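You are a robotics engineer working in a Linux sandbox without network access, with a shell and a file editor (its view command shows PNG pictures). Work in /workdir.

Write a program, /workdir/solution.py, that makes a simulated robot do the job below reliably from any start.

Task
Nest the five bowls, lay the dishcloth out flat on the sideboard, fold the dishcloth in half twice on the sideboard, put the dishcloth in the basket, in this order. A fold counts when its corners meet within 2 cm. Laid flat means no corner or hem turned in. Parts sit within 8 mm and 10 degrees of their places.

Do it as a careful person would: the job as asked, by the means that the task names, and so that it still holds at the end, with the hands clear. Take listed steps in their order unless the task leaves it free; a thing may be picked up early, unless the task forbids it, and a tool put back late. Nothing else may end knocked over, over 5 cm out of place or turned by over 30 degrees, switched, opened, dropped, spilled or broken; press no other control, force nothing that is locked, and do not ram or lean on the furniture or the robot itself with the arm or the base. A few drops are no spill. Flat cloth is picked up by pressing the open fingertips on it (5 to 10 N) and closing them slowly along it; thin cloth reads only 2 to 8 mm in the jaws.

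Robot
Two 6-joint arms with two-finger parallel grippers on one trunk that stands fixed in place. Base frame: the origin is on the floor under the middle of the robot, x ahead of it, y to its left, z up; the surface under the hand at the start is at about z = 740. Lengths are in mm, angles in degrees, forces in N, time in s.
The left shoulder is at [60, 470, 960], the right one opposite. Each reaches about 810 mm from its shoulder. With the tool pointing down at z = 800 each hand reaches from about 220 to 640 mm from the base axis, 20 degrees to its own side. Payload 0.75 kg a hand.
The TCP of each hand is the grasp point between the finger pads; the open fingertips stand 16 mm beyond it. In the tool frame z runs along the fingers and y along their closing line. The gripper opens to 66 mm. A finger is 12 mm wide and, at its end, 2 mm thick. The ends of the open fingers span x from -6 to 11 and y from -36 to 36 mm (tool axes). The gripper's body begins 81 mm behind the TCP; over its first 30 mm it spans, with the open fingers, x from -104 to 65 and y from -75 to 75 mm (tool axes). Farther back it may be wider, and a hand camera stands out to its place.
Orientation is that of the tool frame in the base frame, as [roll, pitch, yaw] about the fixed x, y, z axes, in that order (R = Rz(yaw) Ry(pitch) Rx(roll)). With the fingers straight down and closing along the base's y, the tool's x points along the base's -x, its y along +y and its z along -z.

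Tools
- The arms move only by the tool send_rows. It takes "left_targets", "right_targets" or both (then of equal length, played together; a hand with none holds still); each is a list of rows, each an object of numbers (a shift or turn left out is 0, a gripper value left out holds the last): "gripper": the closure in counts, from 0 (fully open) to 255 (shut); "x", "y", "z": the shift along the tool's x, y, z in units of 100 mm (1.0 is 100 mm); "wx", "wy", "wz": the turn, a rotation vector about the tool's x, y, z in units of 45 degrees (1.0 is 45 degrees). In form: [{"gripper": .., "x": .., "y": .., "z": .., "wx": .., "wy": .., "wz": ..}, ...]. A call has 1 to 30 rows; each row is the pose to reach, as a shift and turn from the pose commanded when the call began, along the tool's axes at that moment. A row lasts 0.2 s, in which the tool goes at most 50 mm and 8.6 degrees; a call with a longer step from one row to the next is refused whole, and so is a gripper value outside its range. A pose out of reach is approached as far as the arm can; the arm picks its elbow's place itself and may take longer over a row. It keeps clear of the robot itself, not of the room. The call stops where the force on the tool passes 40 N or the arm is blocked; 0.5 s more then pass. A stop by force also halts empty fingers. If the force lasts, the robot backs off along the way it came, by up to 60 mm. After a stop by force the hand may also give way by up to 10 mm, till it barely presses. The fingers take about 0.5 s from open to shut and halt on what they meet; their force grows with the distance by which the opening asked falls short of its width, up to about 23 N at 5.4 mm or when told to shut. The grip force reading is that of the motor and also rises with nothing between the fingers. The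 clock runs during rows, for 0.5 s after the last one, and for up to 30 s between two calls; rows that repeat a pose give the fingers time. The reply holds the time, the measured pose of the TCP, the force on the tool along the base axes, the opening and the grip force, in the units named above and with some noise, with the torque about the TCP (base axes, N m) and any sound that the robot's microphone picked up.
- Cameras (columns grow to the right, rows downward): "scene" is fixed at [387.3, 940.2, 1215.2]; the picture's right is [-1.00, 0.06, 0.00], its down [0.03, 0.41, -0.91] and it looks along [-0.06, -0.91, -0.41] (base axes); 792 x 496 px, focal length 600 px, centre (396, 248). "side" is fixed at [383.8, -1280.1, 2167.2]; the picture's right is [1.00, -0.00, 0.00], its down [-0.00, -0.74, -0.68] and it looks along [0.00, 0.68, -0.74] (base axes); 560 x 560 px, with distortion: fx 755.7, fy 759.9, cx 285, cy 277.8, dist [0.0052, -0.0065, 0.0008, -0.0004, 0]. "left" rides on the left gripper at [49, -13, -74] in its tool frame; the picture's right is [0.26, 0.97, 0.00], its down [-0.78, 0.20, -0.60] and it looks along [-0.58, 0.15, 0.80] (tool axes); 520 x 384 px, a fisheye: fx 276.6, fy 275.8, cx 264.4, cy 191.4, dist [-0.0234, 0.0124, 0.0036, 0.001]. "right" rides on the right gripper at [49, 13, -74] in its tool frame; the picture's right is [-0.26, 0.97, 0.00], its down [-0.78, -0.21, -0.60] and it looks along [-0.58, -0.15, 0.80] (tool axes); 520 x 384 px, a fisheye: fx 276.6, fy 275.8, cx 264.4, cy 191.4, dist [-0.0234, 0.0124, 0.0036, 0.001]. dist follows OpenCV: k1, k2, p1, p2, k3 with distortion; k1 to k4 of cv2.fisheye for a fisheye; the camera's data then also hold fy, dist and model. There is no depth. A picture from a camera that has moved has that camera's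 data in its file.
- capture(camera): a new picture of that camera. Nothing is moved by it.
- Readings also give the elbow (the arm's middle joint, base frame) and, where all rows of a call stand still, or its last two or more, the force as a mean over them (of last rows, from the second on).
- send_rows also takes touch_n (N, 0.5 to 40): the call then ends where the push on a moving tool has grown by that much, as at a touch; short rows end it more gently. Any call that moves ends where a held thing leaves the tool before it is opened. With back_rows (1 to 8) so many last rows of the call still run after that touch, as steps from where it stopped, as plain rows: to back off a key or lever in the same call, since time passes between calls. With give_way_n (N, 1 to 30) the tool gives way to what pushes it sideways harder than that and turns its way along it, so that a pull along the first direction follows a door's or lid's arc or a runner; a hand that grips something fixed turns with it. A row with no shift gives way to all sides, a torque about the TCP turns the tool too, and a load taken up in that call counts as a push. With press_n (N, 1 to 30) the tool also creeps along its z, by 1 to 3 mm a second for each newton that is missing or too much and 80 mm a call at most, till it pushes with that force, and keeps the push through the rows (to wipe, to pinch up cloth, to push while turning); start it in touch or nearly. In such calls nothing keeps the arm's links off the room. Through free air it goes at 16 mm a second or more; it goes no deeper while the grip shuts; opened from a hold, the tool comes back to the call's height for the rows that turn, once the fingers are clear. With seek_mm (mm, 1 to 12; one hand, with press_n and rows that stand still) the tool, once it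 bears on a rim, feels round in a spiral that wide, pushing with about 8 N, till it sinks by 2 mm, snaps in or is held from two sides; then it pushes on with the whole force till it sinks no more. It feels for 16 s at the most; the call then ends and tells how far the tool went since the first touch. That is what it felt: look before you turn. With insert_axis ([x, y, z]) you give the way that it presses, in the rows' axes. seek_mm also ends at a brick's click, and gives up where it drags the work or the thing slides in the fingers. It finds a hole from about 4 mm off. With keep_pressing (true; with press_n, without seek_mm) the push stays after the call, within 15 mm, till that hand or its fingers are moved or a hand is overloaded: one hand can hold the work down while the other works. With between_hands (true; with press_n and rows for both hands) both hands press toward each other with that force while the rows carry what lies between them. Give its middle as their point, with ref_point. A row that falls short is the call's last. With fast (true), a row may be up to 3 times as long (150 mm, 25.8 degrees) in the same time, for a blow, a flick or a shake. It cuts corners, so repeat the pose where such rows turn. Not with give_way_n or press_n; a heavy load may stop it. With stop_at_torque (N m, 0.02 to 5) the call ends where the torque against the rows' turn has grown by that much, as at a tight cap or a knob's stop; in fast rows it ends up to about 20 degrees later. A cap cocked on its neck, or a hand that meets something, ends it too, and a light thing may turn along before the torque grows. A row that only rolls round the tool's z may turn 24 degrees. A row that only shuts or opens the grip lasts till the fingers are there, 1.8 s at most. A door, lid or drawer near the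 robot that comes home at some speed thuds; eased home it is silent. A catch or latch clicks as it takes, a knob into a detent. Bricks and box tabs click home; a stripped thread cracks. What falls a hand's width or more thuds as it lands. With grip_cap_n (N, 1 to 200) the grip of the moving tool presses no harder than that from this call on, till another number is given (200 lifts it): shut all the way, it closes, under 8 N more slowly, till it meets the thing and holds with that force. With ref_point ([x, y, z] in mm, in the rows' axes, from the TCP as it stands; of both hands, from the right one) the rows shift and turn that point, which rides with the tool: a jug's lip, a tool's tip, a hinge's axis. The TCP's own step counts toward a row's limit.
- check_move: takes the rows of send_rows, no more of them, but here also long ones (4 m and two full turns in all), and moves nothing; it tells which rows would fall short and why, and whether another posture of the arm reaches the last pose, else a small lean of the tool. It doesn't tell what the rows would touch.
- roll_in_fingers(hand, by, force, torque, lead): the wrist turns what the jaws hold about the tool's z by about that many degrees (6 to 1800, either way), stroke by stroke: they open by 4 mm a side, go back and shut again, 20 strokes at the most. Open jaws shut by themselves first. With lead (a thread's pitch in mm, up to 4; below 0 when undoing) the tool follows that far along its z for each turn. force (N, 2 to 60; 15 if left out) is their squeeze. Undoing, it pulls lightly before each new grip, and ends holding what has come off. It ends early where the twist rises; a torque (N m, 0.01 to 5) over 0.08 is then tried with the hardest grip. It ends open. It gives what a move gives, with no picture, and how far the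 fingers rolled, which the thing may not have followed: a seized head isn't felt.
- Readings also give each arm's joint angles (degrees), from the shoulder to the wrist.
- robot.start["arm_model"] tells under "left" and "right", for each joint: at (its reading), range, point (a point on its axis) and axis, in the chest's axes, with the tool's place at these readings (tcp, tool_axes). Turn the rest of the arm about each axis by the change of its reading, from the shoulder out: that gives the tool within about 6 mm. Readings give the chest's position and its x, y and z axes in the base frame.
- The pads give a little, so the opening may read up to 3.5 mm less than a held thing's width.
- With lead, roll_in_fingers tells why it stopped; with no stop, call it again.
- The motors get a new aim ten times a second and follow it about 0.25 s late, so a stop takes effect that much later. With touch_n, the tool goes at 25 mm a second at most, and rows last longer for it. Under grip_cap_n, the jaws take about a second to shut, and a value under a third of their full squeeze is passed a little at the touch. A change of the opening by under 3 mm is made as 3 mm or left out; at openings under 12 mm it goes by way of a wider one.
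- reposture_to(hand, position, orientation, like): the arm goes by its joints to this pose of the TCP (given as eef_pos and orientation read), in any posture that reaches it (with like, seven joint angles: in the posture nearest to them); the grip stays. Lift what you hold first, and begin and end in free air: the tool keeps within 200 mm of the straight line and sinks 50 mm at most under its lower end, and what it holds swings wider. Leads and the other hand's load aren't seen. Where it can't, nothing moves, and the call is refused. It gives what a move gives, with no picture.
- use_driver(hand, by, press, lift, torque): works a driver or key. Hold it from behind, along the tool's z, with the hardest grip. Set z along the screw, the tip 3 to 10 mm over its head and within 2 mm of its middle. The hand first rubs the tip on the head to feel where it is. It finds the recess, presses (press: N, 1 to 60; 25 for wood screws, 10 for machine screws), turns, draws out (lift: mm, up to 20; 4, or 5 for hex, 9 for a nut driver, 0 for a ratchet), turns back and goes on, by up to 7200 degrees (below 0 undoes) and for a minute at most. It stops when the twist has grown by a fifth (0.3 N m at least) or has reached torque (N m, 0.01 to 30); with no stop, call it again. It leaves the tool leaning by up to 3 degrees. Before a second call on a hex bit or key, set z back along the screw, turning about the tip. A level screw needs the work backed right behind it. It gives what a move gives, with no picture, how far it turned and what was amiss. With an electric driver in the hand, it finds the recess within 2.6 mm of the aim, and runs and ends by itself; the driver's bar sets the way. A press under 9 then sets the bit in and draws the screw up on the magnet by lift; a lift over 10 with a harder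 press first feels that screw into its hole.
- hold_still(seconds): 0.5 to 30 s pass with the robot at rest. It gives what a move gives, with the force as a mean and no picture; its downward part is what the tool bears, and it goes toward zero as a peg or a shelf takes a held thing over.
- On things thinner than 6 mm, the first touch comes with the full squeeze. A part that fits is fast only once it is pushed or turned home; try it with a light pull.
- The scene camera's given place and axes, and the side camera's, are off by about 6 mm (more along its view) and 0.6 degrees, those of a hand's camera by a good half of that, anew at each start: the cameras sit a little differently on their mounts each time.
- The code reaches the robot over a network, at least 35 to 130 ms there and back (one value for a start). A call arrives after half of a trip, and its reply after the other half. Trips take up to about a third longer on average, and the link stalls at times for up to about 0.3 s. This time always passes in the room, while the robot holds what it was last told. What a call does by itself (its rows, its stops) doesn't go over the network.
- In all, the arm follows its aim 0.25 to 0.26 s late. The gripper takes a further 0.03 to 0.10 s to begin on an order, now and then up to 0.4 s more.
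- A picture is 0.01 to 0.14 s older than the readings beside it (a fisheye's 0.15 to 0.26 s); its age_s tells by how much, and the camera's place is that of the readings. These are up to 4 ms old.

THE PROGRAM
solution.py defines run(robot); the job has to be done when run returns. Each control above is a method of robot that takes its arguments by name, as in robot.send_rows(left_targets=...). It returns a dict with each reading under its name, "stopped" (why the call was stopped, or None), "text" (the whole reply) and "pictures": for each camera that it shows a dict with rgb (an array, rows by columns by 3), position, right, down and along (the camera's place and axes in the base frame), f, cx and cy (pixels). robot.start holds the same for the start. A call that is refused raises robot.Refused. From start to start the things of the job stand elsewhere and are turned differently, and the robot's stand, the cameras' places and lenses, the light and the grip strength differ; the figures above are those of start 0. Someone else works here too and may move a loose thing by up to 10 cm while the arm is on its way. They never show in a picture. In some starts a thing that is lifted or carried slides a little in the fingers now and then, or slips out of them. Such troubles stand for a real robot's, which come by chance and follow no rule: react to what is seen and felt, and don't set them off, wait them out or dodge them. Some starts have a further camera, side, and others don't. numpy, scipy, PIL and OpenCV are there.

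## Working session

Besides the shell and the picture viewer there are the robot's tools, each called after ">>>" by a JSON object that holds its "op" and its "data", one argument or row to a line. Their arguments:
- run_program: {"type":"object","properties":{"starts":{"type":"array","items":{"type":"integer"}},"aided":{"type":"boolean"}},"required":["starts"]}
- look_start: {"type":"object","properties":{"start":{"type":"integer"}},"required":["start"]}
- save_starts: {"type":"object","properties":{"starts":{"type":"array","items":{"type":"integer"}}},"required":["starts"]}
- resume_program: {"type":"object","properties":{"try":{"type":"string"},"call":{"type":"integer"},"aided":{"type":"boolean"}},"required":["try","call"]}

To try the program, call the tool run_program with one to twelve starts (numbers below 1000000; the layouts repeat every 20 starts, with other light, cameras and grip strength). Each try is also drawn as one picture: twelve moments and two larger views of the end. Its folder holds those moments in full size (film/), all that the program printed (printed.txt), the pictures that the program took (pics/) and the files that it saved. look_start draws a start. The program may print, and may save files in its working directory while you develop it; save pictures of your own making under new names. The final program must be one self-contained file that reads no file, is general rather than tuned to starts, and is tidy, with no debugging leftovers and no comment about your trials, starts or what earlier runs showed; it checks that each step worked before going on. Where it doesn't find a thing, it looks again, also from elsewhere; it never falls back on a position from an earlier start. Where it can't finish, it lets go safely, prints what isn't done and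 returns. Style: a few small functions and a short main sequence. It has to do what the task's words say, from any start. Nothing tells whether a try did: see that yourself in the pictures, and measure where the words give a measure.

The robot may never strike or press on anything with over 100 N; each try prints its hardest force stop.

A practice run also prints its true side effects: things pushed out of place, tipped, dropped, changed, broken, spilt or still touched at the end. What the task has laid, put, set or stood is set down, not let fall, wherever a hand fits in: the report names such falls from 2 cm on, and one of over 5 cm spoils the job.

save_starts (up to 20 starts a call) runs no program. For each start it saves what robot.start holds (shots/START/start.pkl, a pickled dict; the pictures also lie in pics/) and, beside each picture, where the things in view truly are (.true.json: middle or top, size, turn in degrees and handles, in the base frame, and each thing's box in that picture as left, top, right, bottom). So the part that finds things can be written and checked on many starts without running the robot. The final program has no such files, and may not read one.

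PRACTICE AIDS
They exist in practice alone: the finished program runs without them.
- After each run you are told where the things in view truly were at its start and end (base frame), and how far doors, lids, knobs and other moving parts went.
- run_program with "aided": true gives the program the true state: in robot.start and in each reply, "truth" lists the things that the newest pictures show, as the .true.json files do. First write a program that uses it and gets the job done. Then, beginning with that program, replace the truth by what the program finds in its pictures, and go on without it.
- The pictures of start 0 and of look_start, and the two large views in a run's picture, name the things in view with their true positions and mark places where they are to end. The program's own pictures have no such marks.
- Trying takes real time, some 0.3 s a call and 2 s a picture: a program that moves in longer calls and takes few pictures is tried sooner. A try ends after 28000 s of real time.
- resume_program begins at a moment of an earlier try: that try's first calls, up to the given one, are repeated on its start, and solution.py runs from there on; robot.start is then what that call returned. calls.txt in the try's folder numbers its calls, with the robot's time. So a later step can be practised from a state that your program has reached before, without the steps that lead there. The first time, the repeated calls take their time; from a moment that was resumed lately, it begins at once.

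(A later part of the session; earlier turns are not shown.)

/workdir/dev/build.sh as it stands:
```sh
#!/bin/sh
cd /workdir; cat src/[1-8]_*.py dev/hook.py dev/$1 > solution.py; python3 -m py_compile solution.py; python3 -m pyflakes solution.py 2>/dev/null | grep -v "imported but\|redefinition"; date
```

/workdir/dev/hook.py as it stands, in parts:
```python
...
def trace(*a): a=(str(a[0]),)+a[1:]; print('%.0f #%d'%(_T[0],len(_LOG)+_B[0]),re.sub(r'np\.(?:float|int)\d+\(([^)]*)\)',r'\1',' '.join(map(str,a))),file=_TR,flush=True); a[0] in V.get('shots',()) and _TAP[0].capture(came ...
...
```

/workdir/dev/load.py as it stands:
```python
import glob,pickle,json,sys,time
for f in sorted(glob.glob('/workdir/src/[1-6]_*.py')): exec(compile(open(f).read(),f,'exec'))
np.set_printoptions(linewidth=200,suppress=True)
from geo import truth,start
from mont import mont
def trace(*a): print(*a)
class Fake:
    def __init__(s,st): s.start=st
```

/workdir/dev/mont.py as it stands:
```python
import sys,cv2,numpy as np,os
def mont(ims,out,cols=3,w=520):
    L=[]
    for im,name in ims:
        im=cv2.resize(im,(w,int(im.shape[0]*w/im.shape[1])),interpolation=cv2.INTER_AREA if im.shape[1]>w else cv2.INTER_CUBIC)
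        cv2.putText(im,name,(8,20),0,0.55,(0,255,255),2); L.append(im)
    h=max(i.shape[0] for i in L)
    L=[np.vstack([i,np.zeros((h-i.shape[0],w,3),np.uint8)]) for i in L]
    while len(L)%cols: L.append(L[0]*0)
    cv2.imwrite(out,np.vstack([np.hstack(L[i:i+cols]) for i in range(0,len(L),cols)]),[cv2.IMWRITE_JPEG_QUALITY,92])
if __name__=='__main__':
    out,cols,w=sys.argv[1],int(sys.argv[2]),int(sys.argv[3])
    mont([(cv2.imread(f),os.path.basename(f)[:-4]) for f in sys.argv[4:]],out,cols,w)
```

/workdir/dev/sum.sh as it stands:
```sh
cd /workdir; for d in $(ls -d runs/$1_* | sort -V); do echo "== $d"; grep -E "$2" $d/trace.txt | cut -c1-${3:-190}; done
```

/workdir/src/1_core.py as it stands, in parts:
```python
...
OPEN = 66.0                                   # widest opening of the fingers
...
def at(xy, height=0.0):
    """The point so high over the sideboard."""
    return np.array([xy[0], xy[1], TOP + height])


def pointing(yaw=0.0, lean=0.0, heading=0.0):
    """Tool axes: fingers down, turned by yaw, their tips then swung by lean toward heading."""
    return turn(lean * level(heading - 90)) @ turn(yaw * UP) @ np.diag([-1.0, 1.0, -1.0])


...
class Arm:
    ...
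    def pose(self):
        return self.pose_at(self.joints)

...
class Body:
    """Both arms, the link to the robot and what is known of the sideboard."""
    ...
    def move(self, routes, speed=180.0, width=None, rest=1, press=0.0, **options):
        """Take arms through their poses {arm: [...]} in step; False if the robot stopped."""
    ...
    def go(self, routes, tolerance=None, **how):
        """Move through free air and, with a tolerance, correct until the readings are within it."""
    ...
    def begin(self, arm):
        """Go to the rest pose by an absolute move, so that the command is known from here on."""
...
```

```bash
cd /workdir; cat src/3_view.py
```

```text
# ---------------------------------------------------------------- pictures

FINGER_CORNER = np.array([9.0, 33.0, 15.0])   # an open finger's corner nearest to the camera
FINGER_HULL = np.array([[10, -1, 16], [-2, -1, 16], [10, 3, 16], [23, 18, -40], [30, 22, -50],
                        [30, -1, -50], [-17, -1, -55], [-12, 0, -80], [10, 30, -75]], float)


class View:
    """A hand camera's picture, with the arm's state when it was taken."""

    def __init__(self, picture, arm):
        self.arm, self.joints, self.width = arm, arm.joints, arm.width
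        self.rgb = cv2.GaussianBlur(picture["rgb"].astype(np.float32), (0, 0), 0.7)
        hue, self.saturation, self.value = cv2.split(cv2.cvtColor(self.rgb, cv2.COLOR_RGB2HSV))
        self.hue = np.where(hue > 300, hue - 360, hue)
        self.focal = np.array([picture["f"], picture["fy"]])
        self.centre = np.array([picture["cx"], picture["cy"]])
        self.bend = np.r_[np.array(picture["dist"])[::-1], 1.0]
        self.place()

    def place(self):
        """Work out the camera's pose from the arm's present calibration."""
        tcp, axes, _ = self.arm.chain(self.joints + self.arm.offset)
        self.tool = tcp, axes
        self.eye, self.axes = tcp + axes @ self.arm.mount[0], axes @ self.arm.mount[1]

    def pixels(self, points):
        local = (points - self.eye) @ self.axes
        angle = np.arctan2(np.linalg.norm(local[..., :2], axis=-1), local[..., 2])[..., None]
        return unit(local[..., :2]) * angle * np.polyval(self.bend, angle ** 2) * self.focal + self.centre

    def sights(self, pixels):
        """Directions of the pixels in the camera's own axes."""
        plane = (pixels - self.centre) / self.focal
        angle = bent = np.linalg.norm(plane, axis=-1, keepdims=True)
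        for _ in range(4):
            angle = bent / np.polyval(self.bend, angle ** 2)
        return np.concatenate([unit(plane) * np.sin(angle), np.cos(angle)], axis=-1)

    def on_level(self, pixels, height=0.0):
        rays = self.sights(pixels) @ self.axes.T
        return self.eye + rays * (TOP + height - self.eye[2]) / np.minimum(rays[..., 2:], -1e-3)

    def tool_pixels(self, points):
        return self.pixels(self.tool[0] + points @ self.tool[1].T)

    def hidden(self):
        """Mask of the picture's border and of what the fingers cover."""
        mask = np.ones(self.value.shape, np.uint8)
        mask[2:-2, 2:-2] = self.value[2:-2, 2:-2] < 12
        share = np.linspace(0, 1, 12)[:, None, None, None]
        for side in (-1, 1):
            hull = (FINGER_HULL + [0, self.width / 2, 0]) * [1, side, 1]
            lines = (hull[:, None] * share + hull * (1 - share)).reshape(-1, 3)
            cv2.fillConvexPoly(mask, cv2.convexHull(self.tool_pixels(lines).astype(np.int32)), 1)
        return grow(mask, 3)

    def coloured(self, low, high, least, most=1.0):
        """Mask of a range of hue and saturation."""
        return ((self.hue >= low) & (self.hue <= high) & (self.saturation >= least)
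                & (self.saturation <= most) & (self.value > 20))

    def outline(self, contour, barred):
        """Sub-pixel sights along a contour, off the barred mask, weighted by the edge's sharpness."""
        along = np.roll(contour, -4, 0) - np.roll(contour, 4, 0)
        keep = ~barred[contour[:, 1], contour[:, 0]] & (np.arange(len(contour)) % 3 == 0)
        points, across = contour[keep], unit(along[keep, ::-1] * [-1.0, 1.0])
        if len(points) < 8:
            return np.zeros((0, 3)), np.zeros(0)
        steps = np.arange(-3, 3.1, 0.25)
        profile = sample(self.rgb, points[:, None] + across[:, None] * steps[:, None])
        slope = np.linalg.norm(profile[:, 4:] - profile[:, :-4], axis=2)
        peak = np.maximum(slope - 0.85 * slope.max(1, keepdims=True), 0) + 1e-9
        shift = peak @ steps[2:-2] / peak.sum(1)
        return self.sights(points + across * shift[:, None]), np.clip(slope.max(1) / 15, 0.1, 1)


def sample(image, pixels):
    pixels = pixels.astype(np.float32)
    return cv2.remap(image, pixels[..., 0], pixels[..., 1], cv2.INTER_LINEAR)


def disc(radius):
    return cv2.getStructuringElement(cv2.MORPH_ELLIPSE, (2 * radius + 1,) * 2)


def grow(mask, radius):
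    return cv2.dilate(mask.astype(np.uint8), disc(radius)) > 0


def shrink(mask, radius):
    return cv2.erode(mask.astype(np.uint8), disc(radius)) > 0


def contours(mask, least_area):
    """Outer contours of a mask, the largest first."""
    found, _ = cv2.findContours(mask.astype(np.uint8), cv2.RETR_EXTERNAL, cv2.CHAIN_APPROX_NONE)
    found = sorted(found, key=cv2.contourArea, reverse=True)
    return [contour[:, 0] for contour in found if cv2.contourArea(contour) >= least_area]


# ---------------------------------------------------------------- seeing the bowls

class Bowl:
    """A bowl of the set: a cone's frustum of known size and colour, and where its foot is."""

    def __init__(self, name, rim, height, foot, colour):
        self.name, self.rim, self.height, self.colour = name, rim, height, colour
        self.flare = (rim - foot) / height
        self.place = None

    def blob(self, view, within):
        """Contour of the largest patch of its colour near its place (anywhere, if that is unknown)."""
        mask = shrink(grow(view.coloured(*self.colour), 1), 1)
        best, best_size = None, 0.0
        for contour in contours(mask, 120):
            middle = view.on_level(contour.mean(0), 0.7 * self.height)
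            if self.place is not None and np.linalg.norm((middle - self.place)[:2]) > within:
                continue
            filled = cv2.fillPoly(np.zeros(mask.shape, np.uint8), [contour], 1)
            size = (cv2.distanceTransform(filled, cv2.DIST_L2, 3).max()
                    * np.linalg.norm(middle - view.eye) / view.focal[0])
            if best_size < size < 1.6 * self.rim and size > (0.25 if within < 99 else 0.62) * self.rim:
                best, best_size = contour, size
        return best

    def barred(self, view, bowls):
        """Mask of where the fingers or a bowl that stands elsewhere may cut its outline."""
        mask = view.hidden()
        for other in bowls:
            if other is not self and np.linalg.norm((other.place - self.place)[:2]) > 25:
                mask |= grow(shrink(view.coloured(*other.colour), 2), 4)
        return mask

    def sightings(self, view, bowls, within):
        """Sights along its outline, and their weights."""
        contour = self.blob(view, within)
        if contour is None:
            return np.zeros((0, 3)), np.zeros(0)
        return view.outline(contour, self.barred(view, bowls))

    def misses(self, view, sights, foot, axes=np.eye(3)):
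        """By how many pixels the sights pass outside its silhouette, with its foot there."""
        eye, rays = (view.eye - foot) @ axes, sights @ view.axes.T @ axes
        drift = rays[:, :2] / np.minimum(rays[:, 2:], -0.02)
        start, pace = eye[:2] - drift * eye[2], np.linalg.norm(drift, axis=1) + 1e-9
        along = (start * drift).sum(1) / pace
        aside = np.sqrt(np.maximum((start ** 2).sum(1) - along ** 2, 0))
        ratio = np.minimum(self.flare / pace, 0.9999)
        height = np.clip((aside * ratio / np.sqrt(1 - ratio ** 2) - along) / pace, 0, self.height)
        point = start + drift * height[:, None]
        gap = np.linalg.norm(point, axis=1) - self.rim + self.flare * (self.height - height)
        distance = np.hypot(np.linalg.norm(point - eye[:2], axis=1), eye[2] - height)
        return gap / np.hypot(1, (unit(point) * drift).sum(1)) / distance * view.focal[0]


def bowl_set():
    """The five bowls, the largest first."""
    return [Bowl("blue", 55.7, 50.3, 46.2, (196, 240, 0.30)),
            Bowl("green", 47.7, 46.4, 37.8, (76, 160, 0.30)),
            Bowl("yellow", 40.2, 42.5, 30.8, (34, 64, 0.68)),
            Bowl("orange", 32.2, 38.6, 22.9, (14, 31, 0.72)),
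            Bowl("red", 24.4, 34.8, 14.8, (-14, 12, 0.63))]


# ---------------------------------------------------------------- calibration

SURVEY = {  # fingertip place, yaw, lean and its heading: varied enough to tell the joints apart
    "right": [((380, -280, 960), 0, 0, 0), ((430, -90, 950), 90, 40, 90), ((380, 30, 975), 60, 25, 80),
              ((335, 20, 970), 20, 38, 80), ((370, 70, 895), 45, 35, 70), ((420, 90, 870), 90, 35, 70),
              ((370, -60, 885), 90, 0, 0), ((430, -30, 850), 0, 20, 0)],
    "left": [((365, 120, 900), -30, 22, -70), ((435, 150, 900), 60, 25, 90), ((405, 170, 925), 20, 22, 90),
             ((470, 260, 935), 0, -15, 0), ((435, 325, 875), -70, 20, -90), ((385, 255, 865), 0, 20, 0),
             ((400, 200, 865), -90, 0, 0), ((370, 250, 980), 0, 0, 0)]}
WOOD = (16, 44, 0.27, 0.68)


def finger_corners(views):
    """Pixels of the two open fingers' corners: the dark shapes that stay put in all the views."""
    steady = np.percentile([view.value for view in views], 75, axis=0).astype(np.float32)
    corners = []
    for side in (-1, 1):
        corner = FINGER_CORNER * [1, side, 1]
        expected, beyond = views[0].tool_pixels(np.array([corner, corner + [1.2, -0.6 * side, 0.6]]))
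        left, top = expected.astype(int) - 40
        window = cv2.resize(steady[top:top + 100, left:left + 80], None, fx=4, fy=4)
        split, _ = cv2.threshold(window.astype(np.uint8), 0, 1, cv2.THRESH_OTSU)
        split = (np.median(window[window <= split]) + np.percentile(window[window > split], 15)) / 2
        contour = contours(window < split, 0)[0]
        ahead = contour @ unit(beyond - expected)
        corners.append((contour[ahead > ahead.max() - 2].mean(0) - 1.5) / 4 + (left, top))
    return np.array(corners)


def board_sightings(view, bowls):
    """Sights along the outline of the bare wood."""
    barred = view.hidden()
    for bowl in bowls:
        barred |= grow(shrink(view.coloured(*bowl.colour), 1), 6)
    found = [view.outline(contour, barred)[0] for contour in contours(shrink(grow(
        view.coloured(*WOOD), 1), 1), 1500)]
    sights = np.vstack(found + [np.zeros((0, 3))])
    rays = sights @ view.axes.T
    points = view.eye + rays * (TOP - view.eye[2]) / np.minimum(rays[:, 2:], -1e-3)
    near = (np.linalg.norm(points - view.eye, axis=1) < 550) & (abs(points[:, 1]) < 420)
    return sights[near], points[near, 0]


def commonest(values, low, high):
    marks = np.arange(low, high)
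    return float(marks[np.argmax([(abs(values - mark) < 3).sum() for mark in marks])])


def adjust(body, bowls, views, nominal, corners, state, within, scales):
    """Fit joint offsets, camera mounts, the bowls' places and the top's edges to all the views."""
    def apply(x):
        for arm, part in zip(body.arms, (x[:12], x[12:24])):
            arm.offset = part[:6]
            arm.mount = (nominal[arm][0] + part[6:9], nominal[arm][1] @ turn(part[9:]))
        for bowl, xy in zip(bowls, x[24:34].reshape(5, 2)):
            bowl.place = at(xy)
        body.front, body.wall = x[34:]
        for view in views:
            view.place()

    def residuals(x):
        apply(x)
        parts = []
        for arm in body.arms:
            view = next(view for view in views if view.arm is arm)
            miss = view.tool_pixels(FINGER_CORNER * [[1, -1, 1], [1, 1, 1]]) - corners[arm]
            parts += [miss.ravel() / 2] * 60
        parts += [bowl.misses(view, sights, bowl.place) * weight for view, bowl, sights, weight in rims]
        for view, edge, sights in edges:
            normal = unit(np.cross([0, 1, 0], at((x[34 + edge], 0)) - view.eye))
            parts.append(0.6 * view.focal[0] * sights @ view.axes.T @ normal)
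        return np.concatenate(parts)

    apply(state)
    rims = [(view, bowl, *bowl.sightings(view, bowls, within)) for view in views for bowl in bowls]
    wood = [(view, *board_sightings(view, bowls)) for view in views]
    depths = np.concatenate([xs for _, _, xs in wood])
    state = np.r_[state[:34], commonest(depths, 200, 320), commonest(depths, 580, 700)]
    edges = [(view, edge, sights[abs(xs - state[34 + edge]) < within / 4])
             for view, sights, xs in wood for edge in (0, 1) if within < 60]
    spread = np.r_[np.tile([3, 2, 2, 6, 3, 5, 5, 5, 5, 0.35, 0.35, 0.35], 2), np.full(12, 40.0)]
    state = fit(residuals, np.r_[np.zeros(24), state[24:]], spread, scales, state)
    apply(state)
    return state


def calibrate(body, bowls, views):
    nominal = {arm: arm.mount for arm in body.arms}
    corners = {arm: finger_corners([view for view in views if view.arm is arm]) for arm in body.arms}
    places = []
    for bowl in bowls:
        blobs = [(view, bowl.blob(view, np.inf)) for view in views]
        seen = [view.on_level(blob.mean(0), 0.7 * bowl.height) for view, blob in blobs if blob is not None]
        if len(seen) < 2:
            raise Unfinished(f"the {bowl.name} bowl was not found")
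        places += list(np.median(seen, axis=0)[:2])
    state = np.r_[np.zeros(24), places, 0, 0]
    for within, scales in ((90, np.geomspace(30, 3, 8)), (50, (3, 2, 1.5, 1)), (30, [0.7] * 6)):
        state = adjust(body, bowls, views, nominal, corners, state, within, scales)


def survey(body):
    """Pictures of the sideboard from both hands in varied postures."""
    views = []
    for arm in (body.right, body.left):
        for place, *angles in SURVEY[arm.name]:
            body.go({arm: [(np.array(place, float), pointing(*angles))]}, rest=2, width=OPEN)
            arm.sag = arm.sag + 0.3 * (arm.aim - arm.joints)
            views.append(body.look(arm))
        if arm is body.right:
            body.go({arm: [body.park_pose(arm)]})
    return views
```

```bash
cd /workdir; for s in 117 118 123; do echo == $s; grep -B2 -A1 "other arm" runs/070_start$s/trace.txt | cut -c1-250 | head -12; done; cat dev/t5.py | head -40; ls runs | wc -l; df -h /workdir | tail -1
```

```text
== 117
405 #268 border [ 0.2 -4.   0. ]
405 #268 border [ 0.3 -8.3  0. ]
413 #273 !! send_rows left hand out of reach, approached as far as the arm can: row 1 (row 1: the arm would meet the other arm; short by 7.0 mm and 0.0 degrees)
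414 #274 !! send_rows right hand out of reach, approached as far as the arm can: row 1 (row 1: the arm would meet the other arm; short by 3.0 mm and 0.0 degrees)
414 #274 UNFINISHED an arm was stopped on its way
415 #275 !! send_rows left hand out of reach, approached as far as the arm can: row 1 (row 1: the arm would meet the other arm; short by 12.0 mm and 0.0 degrees) | right hand out of reach, approached as far as the arm can:
== 118
400 #257 border [ 0. -5.  0.]
400 #257 border [ 0.  -7.9  0. ]
410 #264 !! send_rows left hand out of reach, approached as far as the arm can: row 1 (row 1: the arm would meet the other arm; short by 9.0 mm and 1.0 degrees)
416 #269 press [([1.1, -0.3, 0.9], 8.8, -0.19), ([-0.5, -0.8, 1.9], 9.5, 0.2)]
418 #270 closed [(32.9, 11.4), (33.8, 8.3)] | GAPS [3, -15, 2] [-2, -12, 0] NL [490, 120, 741] NR [480, -202, 741] top 763 open 0.48
423 #273 shut [2.5, 1.9] | GAPS [3, -16, 2] [-2, -12, 1] NL [485, 121, 741] NR [479, -202, 741] top 768 open 0.48
423 #274 !! send_rows left hand out of reach, approached as far as the arm can: row 1 (row 1: the arm would meet the other arm; short by 8.0 mm and 1.0 degrees)
426 #276 UNFINISHED the right hand cannot reach [459. -56. 935.]
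== 123
394 #276 closed [(32.4, 8.3), (33.4, 5.5)] | GAPS [3, -3, 1] [3, 0, 2] NL [475, 115, 741] NR [493, -205, 741] top 760 open 0.49
402 #281 shut [2.8, 2.8] | GAPS [4, -4, 1] [2, 0, 2] NL [477, 115, 741] NR [478, -204, 741] top 768 open 0.46
407 #284 !! send_rows left hand out of reach, approached as far as the arm can: row 5 (row 5: the arm would meet the other arm; short by 8.0 mm and 1.0 degrees)
418 #291 hang | SPREAD 25.4 at [228, -59, 776] [[4, -2, -6], [-1, 8, -3], [-13, 2, 2], [10, -7, 8]] top 955 open 0.08
from load import *
import pickle,re,sys
for s in sys.argv[2:]:
    d='/workdir/runs/%s_start%s/'%(sys.argv[1],s)
    st=pickle.load(open(d+'fold1.pkl','rb')); arms={}
    for dd in st['arms']:
        a=Arm.__new__(Arm); a.__dict__.update(dd); arms[a.name]=a
    T=open(d+'trace.txt').read().split('FOLD1 3')[1]
    n0,n1=(int(re.search(r'#(\d+) '+k,T).group(1)) for k in ('press','shut'))
    print(s,end=' ')
    for name in ('right','left'):
        print(name,[(round(arms[name].pose_at(c[4])[0][2]-740,1).item(),round(roll_of(arms[name].pose_at(c[4])[1]),1).item(),int(c[6])) for c in pickle.load(open(d+'cmd.pkl','rb')) if n0<=c[0]<=n1 and c[1]==name])
103
/dev/vda        252G  2.9G   79G   4% /
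```

```bash
cd /workdir; cat > dev/n5.py <<'EOF'
def vary(robot): pass
def main(robot):
    body=Body(robot); L,R=body.arms; body.front,body.wall=256,640
    for a in body.arms: body.begin(a)
    def P(x,lean,h,y=-45): return at((x,y),h),pointing(0,lean,0)
    for rl,ll in ((0,33),(4,33),(-3,38)):
        body.go({R:[P(444,rl,70)]},rest=2,width=OPEN); body.go({L:[P(300,ll,70,120),P(300,ll,70)]},rest=2,width=OPEN)
        for s in range(130,49,-10):
            ok=[body.move({L:[P(444-s,ll,70)]},speed=80)]
            for h in (55,85,70):
                ok.append(body.move({L:[P(444-s,ll,h)],R:[P(444,rl,h)]},speed=80))
            trace('probe',rl,ll,s,ok,(L.pose[0]-R.pose[0]).round(1))
            if not any(ok): break
        body.move({L:[P(300,ll,70)]})
EOF
sh dev/build.sh n5.py
```

```text
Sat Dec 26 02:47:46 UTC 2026
```

>>> {"op": "run_program", "data": {
  "starts": [117,118],
  "aided": true
}}

```text
start 117: the program ran to its end; ended at 136 s after 115 calls; force stops 0; side effects: none; picture: runs/076_start117/film.png
truly, at the start (base frame, mm): blue prep bowl middle [339.0, 253.0, 765.0], turned -93.0 degrees; green prep bowl middle [581.0, 360.0, 763.0], turned -88.0 degrees; yellow prep bowl middle [468.0, 363.0, 761.0], turned -84.0 degrees; orange prep bowl middle [554.0, 144.0, 759.0], turned -82.0 degrees; red prep bowl middle [483.0, 228.0, 757.0], turned -91.0 degrees; dishcloth middle [417.0, -27.0, 753.0], its own corners [[337.0, 77.0, 741.0], [332.0, -116.0, 741.0], [520.0, -131.0, 751.0], [513.0, 61.0, 741.0]], 40% lying open; sideboard top [448.0, -30.0, 740.0], turned 90.0 degrees; cloth basket top [440.0, -355.0, 744.0], turned -90.0 degrees
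truly, at the end (base frame, mm): blue prep bowl middle [339.0, 253.0, 765.0], turned -93.0 degrees; green prep bowl middle [581.0, 360.0, 763.0], turned -88.0 degrees; yellow prep bowl middle [468.0, 363.0, 761.0], turned -84.0 degrees; orange prep bowl middle [554.0, 144.0, 759.0], turned -82.0 degrees; red prep bowl middle [483.0, 228.0, 757.0], turned -91.0 degrees; dishcloth middle [417.0, -28.0, 753.0], its own corners [[337.0, 77.0, 741.0], [332.0, -116.0, 741.0], [521.0, -131.0, 751.0], [513.0, 61.0, 741.0]], 40% lying open; sideboard top [448.0, -30.0, 740.0], turned 90.0 degrees; cloth basket top [440.0, -355.0, 744.0], turned -90.0 degrees; basket middle [440.0, -355.0, 762.0], turned -90.0 degrees

start 118: the program ran to its end; ended at 136 s after 115 calls; force stops 0; side effects: none; picture: runs/076_start118/film.png
truly, at the start (base frame, mm): blue prep bowl middle [361.0, 168.0, 765.0], turned -100.0 degrees; green prep bowl middle [542.0, 362.0, 763.0], turned -95.0 degrees; yellow prep bowl middle [396.0, 384.0, 761.0], turned -90.0 degrees; orange prep bowl middle [585.0, 124.0, 759.0], turned -90.0 degrees; red prep bowl middle [557.0, 233.0, 757.0], turned -62.0 degrees; dishcloth middle [417.0, -27.0, 753.0], its own corners [[337.0, 77.0, 741.0], [332.0, -116.0, 741.0], [520.0, -131.0, 751.0], [513.0, 61.0, 741.0]], 40% lying open; sideboard top [448.0, -30.0, 740.0], turned 90.0 degrees; cloth basket top [440.0, -355.0, 744.0], turned -90.0 degrees; basket middle [440.0, -355.0, 762.0], turned -90.0 degrees
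truly, at the end (base frame, mm): blue prep bowl middle [361.0, 168.0, 765.0], turned -100.0 degrees; green prep bowl middle [542.0, 362.0, 763.0], turned -95.0 degrees; yellow prep bowl middle [396.0, 384.0, 761.0], turned -90.0 degrees; orange prep bowl middle [585.0, 124.0, 759.0], turned -90.0 degrees; red prep bowl middle [557.0, 233.0, 757.0], turned -62.0 degrees; dishcloth middle [417.0, -27.0, 753.0], its own corners [[337.0, 77.0, 741.0], [332.0, -116.0, 741.0], [520.0, -131.0, 751.0], [513.0, 61.0, 741.0]], 40% lying open; sideboard top [448.0, -30.0, 740.0], turned 90.0 degrees; cloth basket top [440.0, -355.0, 744.0], turned -90.0 degrees; basket middle [440.0, -355.0, 762.0], turned -90.0 degrees
```

```bash
cd /workdir; sh dev/sum.sh 076 'probe|!!' 200 | head -70
```

```text
== runs/076_start117
15 #8 probe 0 33 130 [True, True, True, True] [-128.8    9.3   -0.9]
19 #12 probe 0 33 120 [True, True, True, True] [-117.9   10.9    3.5]
24 #16 probe 0 33 110 [True, True, True, True] [-107.6   10.5    1.5]
28 #20 probe 0 33 100 [True, True, True, True] [-94.4  10.8   8.4]
32 #24 probe 0 33 90 [True, True, True, True] [-84.2  10.4   2.1]
37 #28 probe 0 33 80 [True, True, True, True] [-76.9   8.3  -0.7]
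41 #32 probe 0 33 70 [True, True, True, True] [-66.7   7.9  -0.7]
46 #36 probe 0 33 60 [True, True, True, True] [-58.9   6.7  -4.8]
50 #40 probe 0 33 50 [True, True, True, True] [-50.3   9.9  -1.6]
60 #47 probe 4 33 130 [True, True, True, True] [-129.3    9.    -1.5]
64 #51 probe 4 33 120 [True, True, True, True] [-118.2    8.4   -1. ]
69 #55 probe 4 33 110 [True, True, True, True] [-108.2    9.8    2.9]
73 #59 probe 4 33 100 [True, True, True, True] [-96.7  10.4  -1.2]
77 #63 probe 4 33 90 [True, True, True, True] [-87.5   9.7  -2.2]
82 #67 probe 4 33 80 [True, True, True, True] [-76.2  11.1  -0.1]
86 #71 probe 4 33 70 [True, True, True, True] [-69.8   9.6  -2. ]
87 #72 !! send_rows left hand out of reach, approached as far as the arm can: row 1 (row 1: the arm would meet the other arm; short by 6.0 mm and 0.0 degrees)
88 #73 !! send_rows left hand out of reach, approached as far as the arm can: row 1 (row 1: the arm would meet the other arm; short by 7.0 mm and 1.0 degrees) | right hand out of reach, approached as 
89 #74 !! send_rows left hand out of reach, approached as far as the arm can: row 3 (row 3: the arm would meet the other arm; short by 13.0 mm and 1.0 degrees)
90 #75 !! send_rows stopped in row 2 (left hand): the arm was blocked (arm near the other arm); the commanded pose is now the measured one
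90 #75 probe 4 33 60 [False, False, False, False] [-63.9   5.7 -11.5]
100 #82 probe -3 38 130 [True, True, True, True] [-128.9    5.2    5.2]
104 #86 probe -3 38 120 [True, True, True, True] [-118.1    4.3    3.3]
109 #90 probe -3 38 110 [True, True, True, True] [-108.6    3.7    5. ]
113 #94 probe -3 38 100 [True, True, True, True] [-99.    3.7   4. ]
117 #98 probe -3 38 90 [True, True, True, True] [-89.1   3.3   3.4]
122 #102 probe -3 38 80 [True, True, True, True] [-80.3   4.4   1.1]
126 #106 probe -3 38 70 [True, True, True, True] [-70.2   3.   -1.3]
130 #110 probe -3 38 60 [True, True, True, True] [-58.6   7.    4.5]
135 #114 probe -3 38 50 [True, True, True, True] [-48.4   4.9  -5.4]
== runs/076_start118
15 #8 probe 0 33 130 [True, True, True, True] [-125.1    9.4    4.2]
19 #12 probe 0 33 120 [True, True, True, True] [-117.3    8.2    1.9]
24 #16 probe 0 33 110 [True, True, True, True] [-108.1    9.1   -1.2]
28 #20 probe 0 33 100 [True, True, True, True] [-95.6   9.8   0.4]
32 #24 probe 0 33 90 [True, True, True, True] [-84.3  12.7  -2.3]
37 #28 probe 0 33 80 [True, True, True, True] [-75.5  10.   -1.3]
41 #32 probe 0 33 70 [True, True, True, True] [-69.3   5.1  -0.2]
46 #36 probe 0 33 60 [True, True, True, True] [-57.   13.3   7.3]
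46 #37 !! send_rows left hand out of reach, approached as far as the arm can: row 1 (row 1: the arm would meet the other arm; short by 4.0 mm and 0.0 degrees)
47 #38 !! send_rows left hand out of reach, approached as far as the arm can: row 1 (row 1: the arm would meet the other arm; short by 13.0 mm and 2.0 degrees) | right hand out of reach, approached as
48 #39 !! send_rows left hand out of reach, approached as far as the arm can: row 1 (row 1: the arm would meet the other arm; short by 18.0 mm and 1.0 degrees) | right hand out of reach, approached as
49 #40 !! send_rows left hand out of reach, approached as far as the arm can: row 1 (row 1: the arm would meet the other arm; short by 18.0 mm and 2.0 degrees) | right hand out of reach, approached as
49 #40 probe 0 33 50 [False, False, False, False] [-49.5  12.8  10.6]
59 #47 probe 4 33 130 [True, True, True, True] [-127.9   -0.7   -7.2]
64 #51 probe 4 33 120 [True, True, True, True] [-121.8   -0.    -7.4]
68 #55 probe 4 33 110 [True, True, True, True] [-108.7    1.5  -11.5]
72 #59 probe 4 33 100 [True, True, True, True] [-97.2   2.1 -10.3]
77 #63 probe 4 33 90 [True, True, True, True] [-89.2   1.2  -9.4]
81 #67 probe 4 33 80 [True, True, True, True] [-78.1   4.5  -7.4]
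86 #71 probe 4 33 70 [True, True, True, True] [-69.2   4.7  -9.6]
86 #72 !! send_rows left hand out of reach, approached as far as the arm can: row 1 (row 1: the arm would meet the other arm; short by 6.0 mm and 0.0 degrees)
87 #73 !! send_rows left hand out of reach, approached as far as the arm can: row 1 (row 1: the arm would meet the other arm; short by 7.0 mm and 0.0 degrees) | right hand out of reach, approached as 
88 #74 !! send_rows left hand out of reach, approached as far as the arm can: row 1 (row 1: the arm would meet the other arm; short by 31.0 mm and 1.0 degrees)
89 #75 !! send_rows left hand out of reach, approached as far as the arm can: row 1 (row 1: the arm would meet the other arm; short by 19.0 mm and 1.0 degrees) | right hand out of reach, approached as
89 #75 probe 4 33 60 [False, False, False, False] [-62.3   4.3 -14. ]
99 #82 probe -3 38 130 [True, True, True, True] [-125.9    3.     2.1]
104 #86 probe -3 38 120 [True, True, True, True] [-113.5    5.2    8.6]
108 #90 probe -3 38 110 [True, True, True, True] [-104.9    4.4    4.5]
112 #94 probe -3 38 100 [True, True, True, True] [-94.2   2.8   5.7]
117 #98 probe -3 38 90 [True, True, True, True] [-84.4   6.2   1.4]
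121 #102 probe -3 38 80 [True, True, True, True] [-75.5   4.3   5.1]
126 #106 probe -3 38 70 [True, True, True, True] [-66.3   6.    4. ]
130 #110 probe -3 38 60 [True, True, True, True] [-58.3   4.1   3.7]
134 #114 probe -3 38 50 [True, True, True, True] [-44.2   9.8   4. ]
```

```bash
cd /workdir; python3 - <<'EOF'
import sys; sys.path.insert(0,'dev')
import os; os.chdir('dev')
from load import *
import pickle
for s,n in ((117,273),(118,264),(118,274),(123,284)):
    L=pickle.load(open('/workdir/runs/070_start%d/log.pkl'%s,'rb'))[0]
    r=L[n-1][2]
    print(s,n,r['left_eef_pos'],r['left_orientation'],r['right_eef_pos'],r['right_orientation'],r['left_joint angles'],r['right_joint angles'])
L=pickle.load(open('/workdir/runs/076_start117/log.pkl','rb'))[0]
for n in (55,72):
    r=L[n-1][2]; print(n,r['left_eef_pos'],r['left_orientation'],r['right_eef_pos'],r['right_orientation'],r['left_joint angles'],r['right_joint angles'])
EOF
```

```text
117 273 [368.9, -62.4, 774.7] [173.4, 36.8, 171.2] [473.5, -38.0, 766.6] [179.3, 5.2, -177.4] [70.7, 61.7, 0.0, 51.1, -41.1, 61.8, 82.4] [47.3, 62.7, 0.0, 42.6, -3.3, 70.5, 45.6]
118 264 [378.2, -53.1, 770.1] [-179.2, 32.7, -179.0] [482.2, -52.4, 771.5] [-176.5, 4.4, -172.9] [68.1, 59.6, 0.0, 54.4, -36.0, 58.0, 86.2] [46.5, 64.6, 0.0, 37.9, -5.7, 76.4, 40.8]
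118 274 [380.0, -56.6, 775.5] [-178.1, 32.7, -177.8] [484.5, -50.7, 775.0] [-176.3, 4.4, -172.3] [68.0, 59.6, 0.0, 53.3, -35.7, 58.4, 86.4] [46.5, 65.5, 0.0, 35.3, -5.7, 78.1, 40.0]
123 284 [355.4, -55.3, 913.3] [-178.5, 34.7, 176.8] [460.0, -50.0, 908.8] [-179.2, 1.2, 178.3] [70.5, 43.7, 0.0, 57.4, -34.1, 66.5, 77.2] [46.9, 55.2, 0.0, 29.7, -1.4, 94.9, 48.4]
55 [325.4, -39.9, 809.4] [178.1, 32.2, 178.8] [441.9, -48.9, 807.2] [-178.7, 2.7, -179.7] [72.8, 49.9, 0.0, 65.7, -36.2, 60.8, 89.3] [48.8, 53.8, 0.0, 52.2, -3.0, 73.3, 49.3]
72 [368.0, -39.7, 807.0] [178.1, 32.4, 178.7] [442.7, -48.1, 811.4] [-178.6, 2.8, -179.9] [68.6, 53.1, 0.0, 60.0, -35.6, 60.5, 84.0] [48.8, 53.8, 0.0, 51.4, -3.1, 74.1, 49.6]
```

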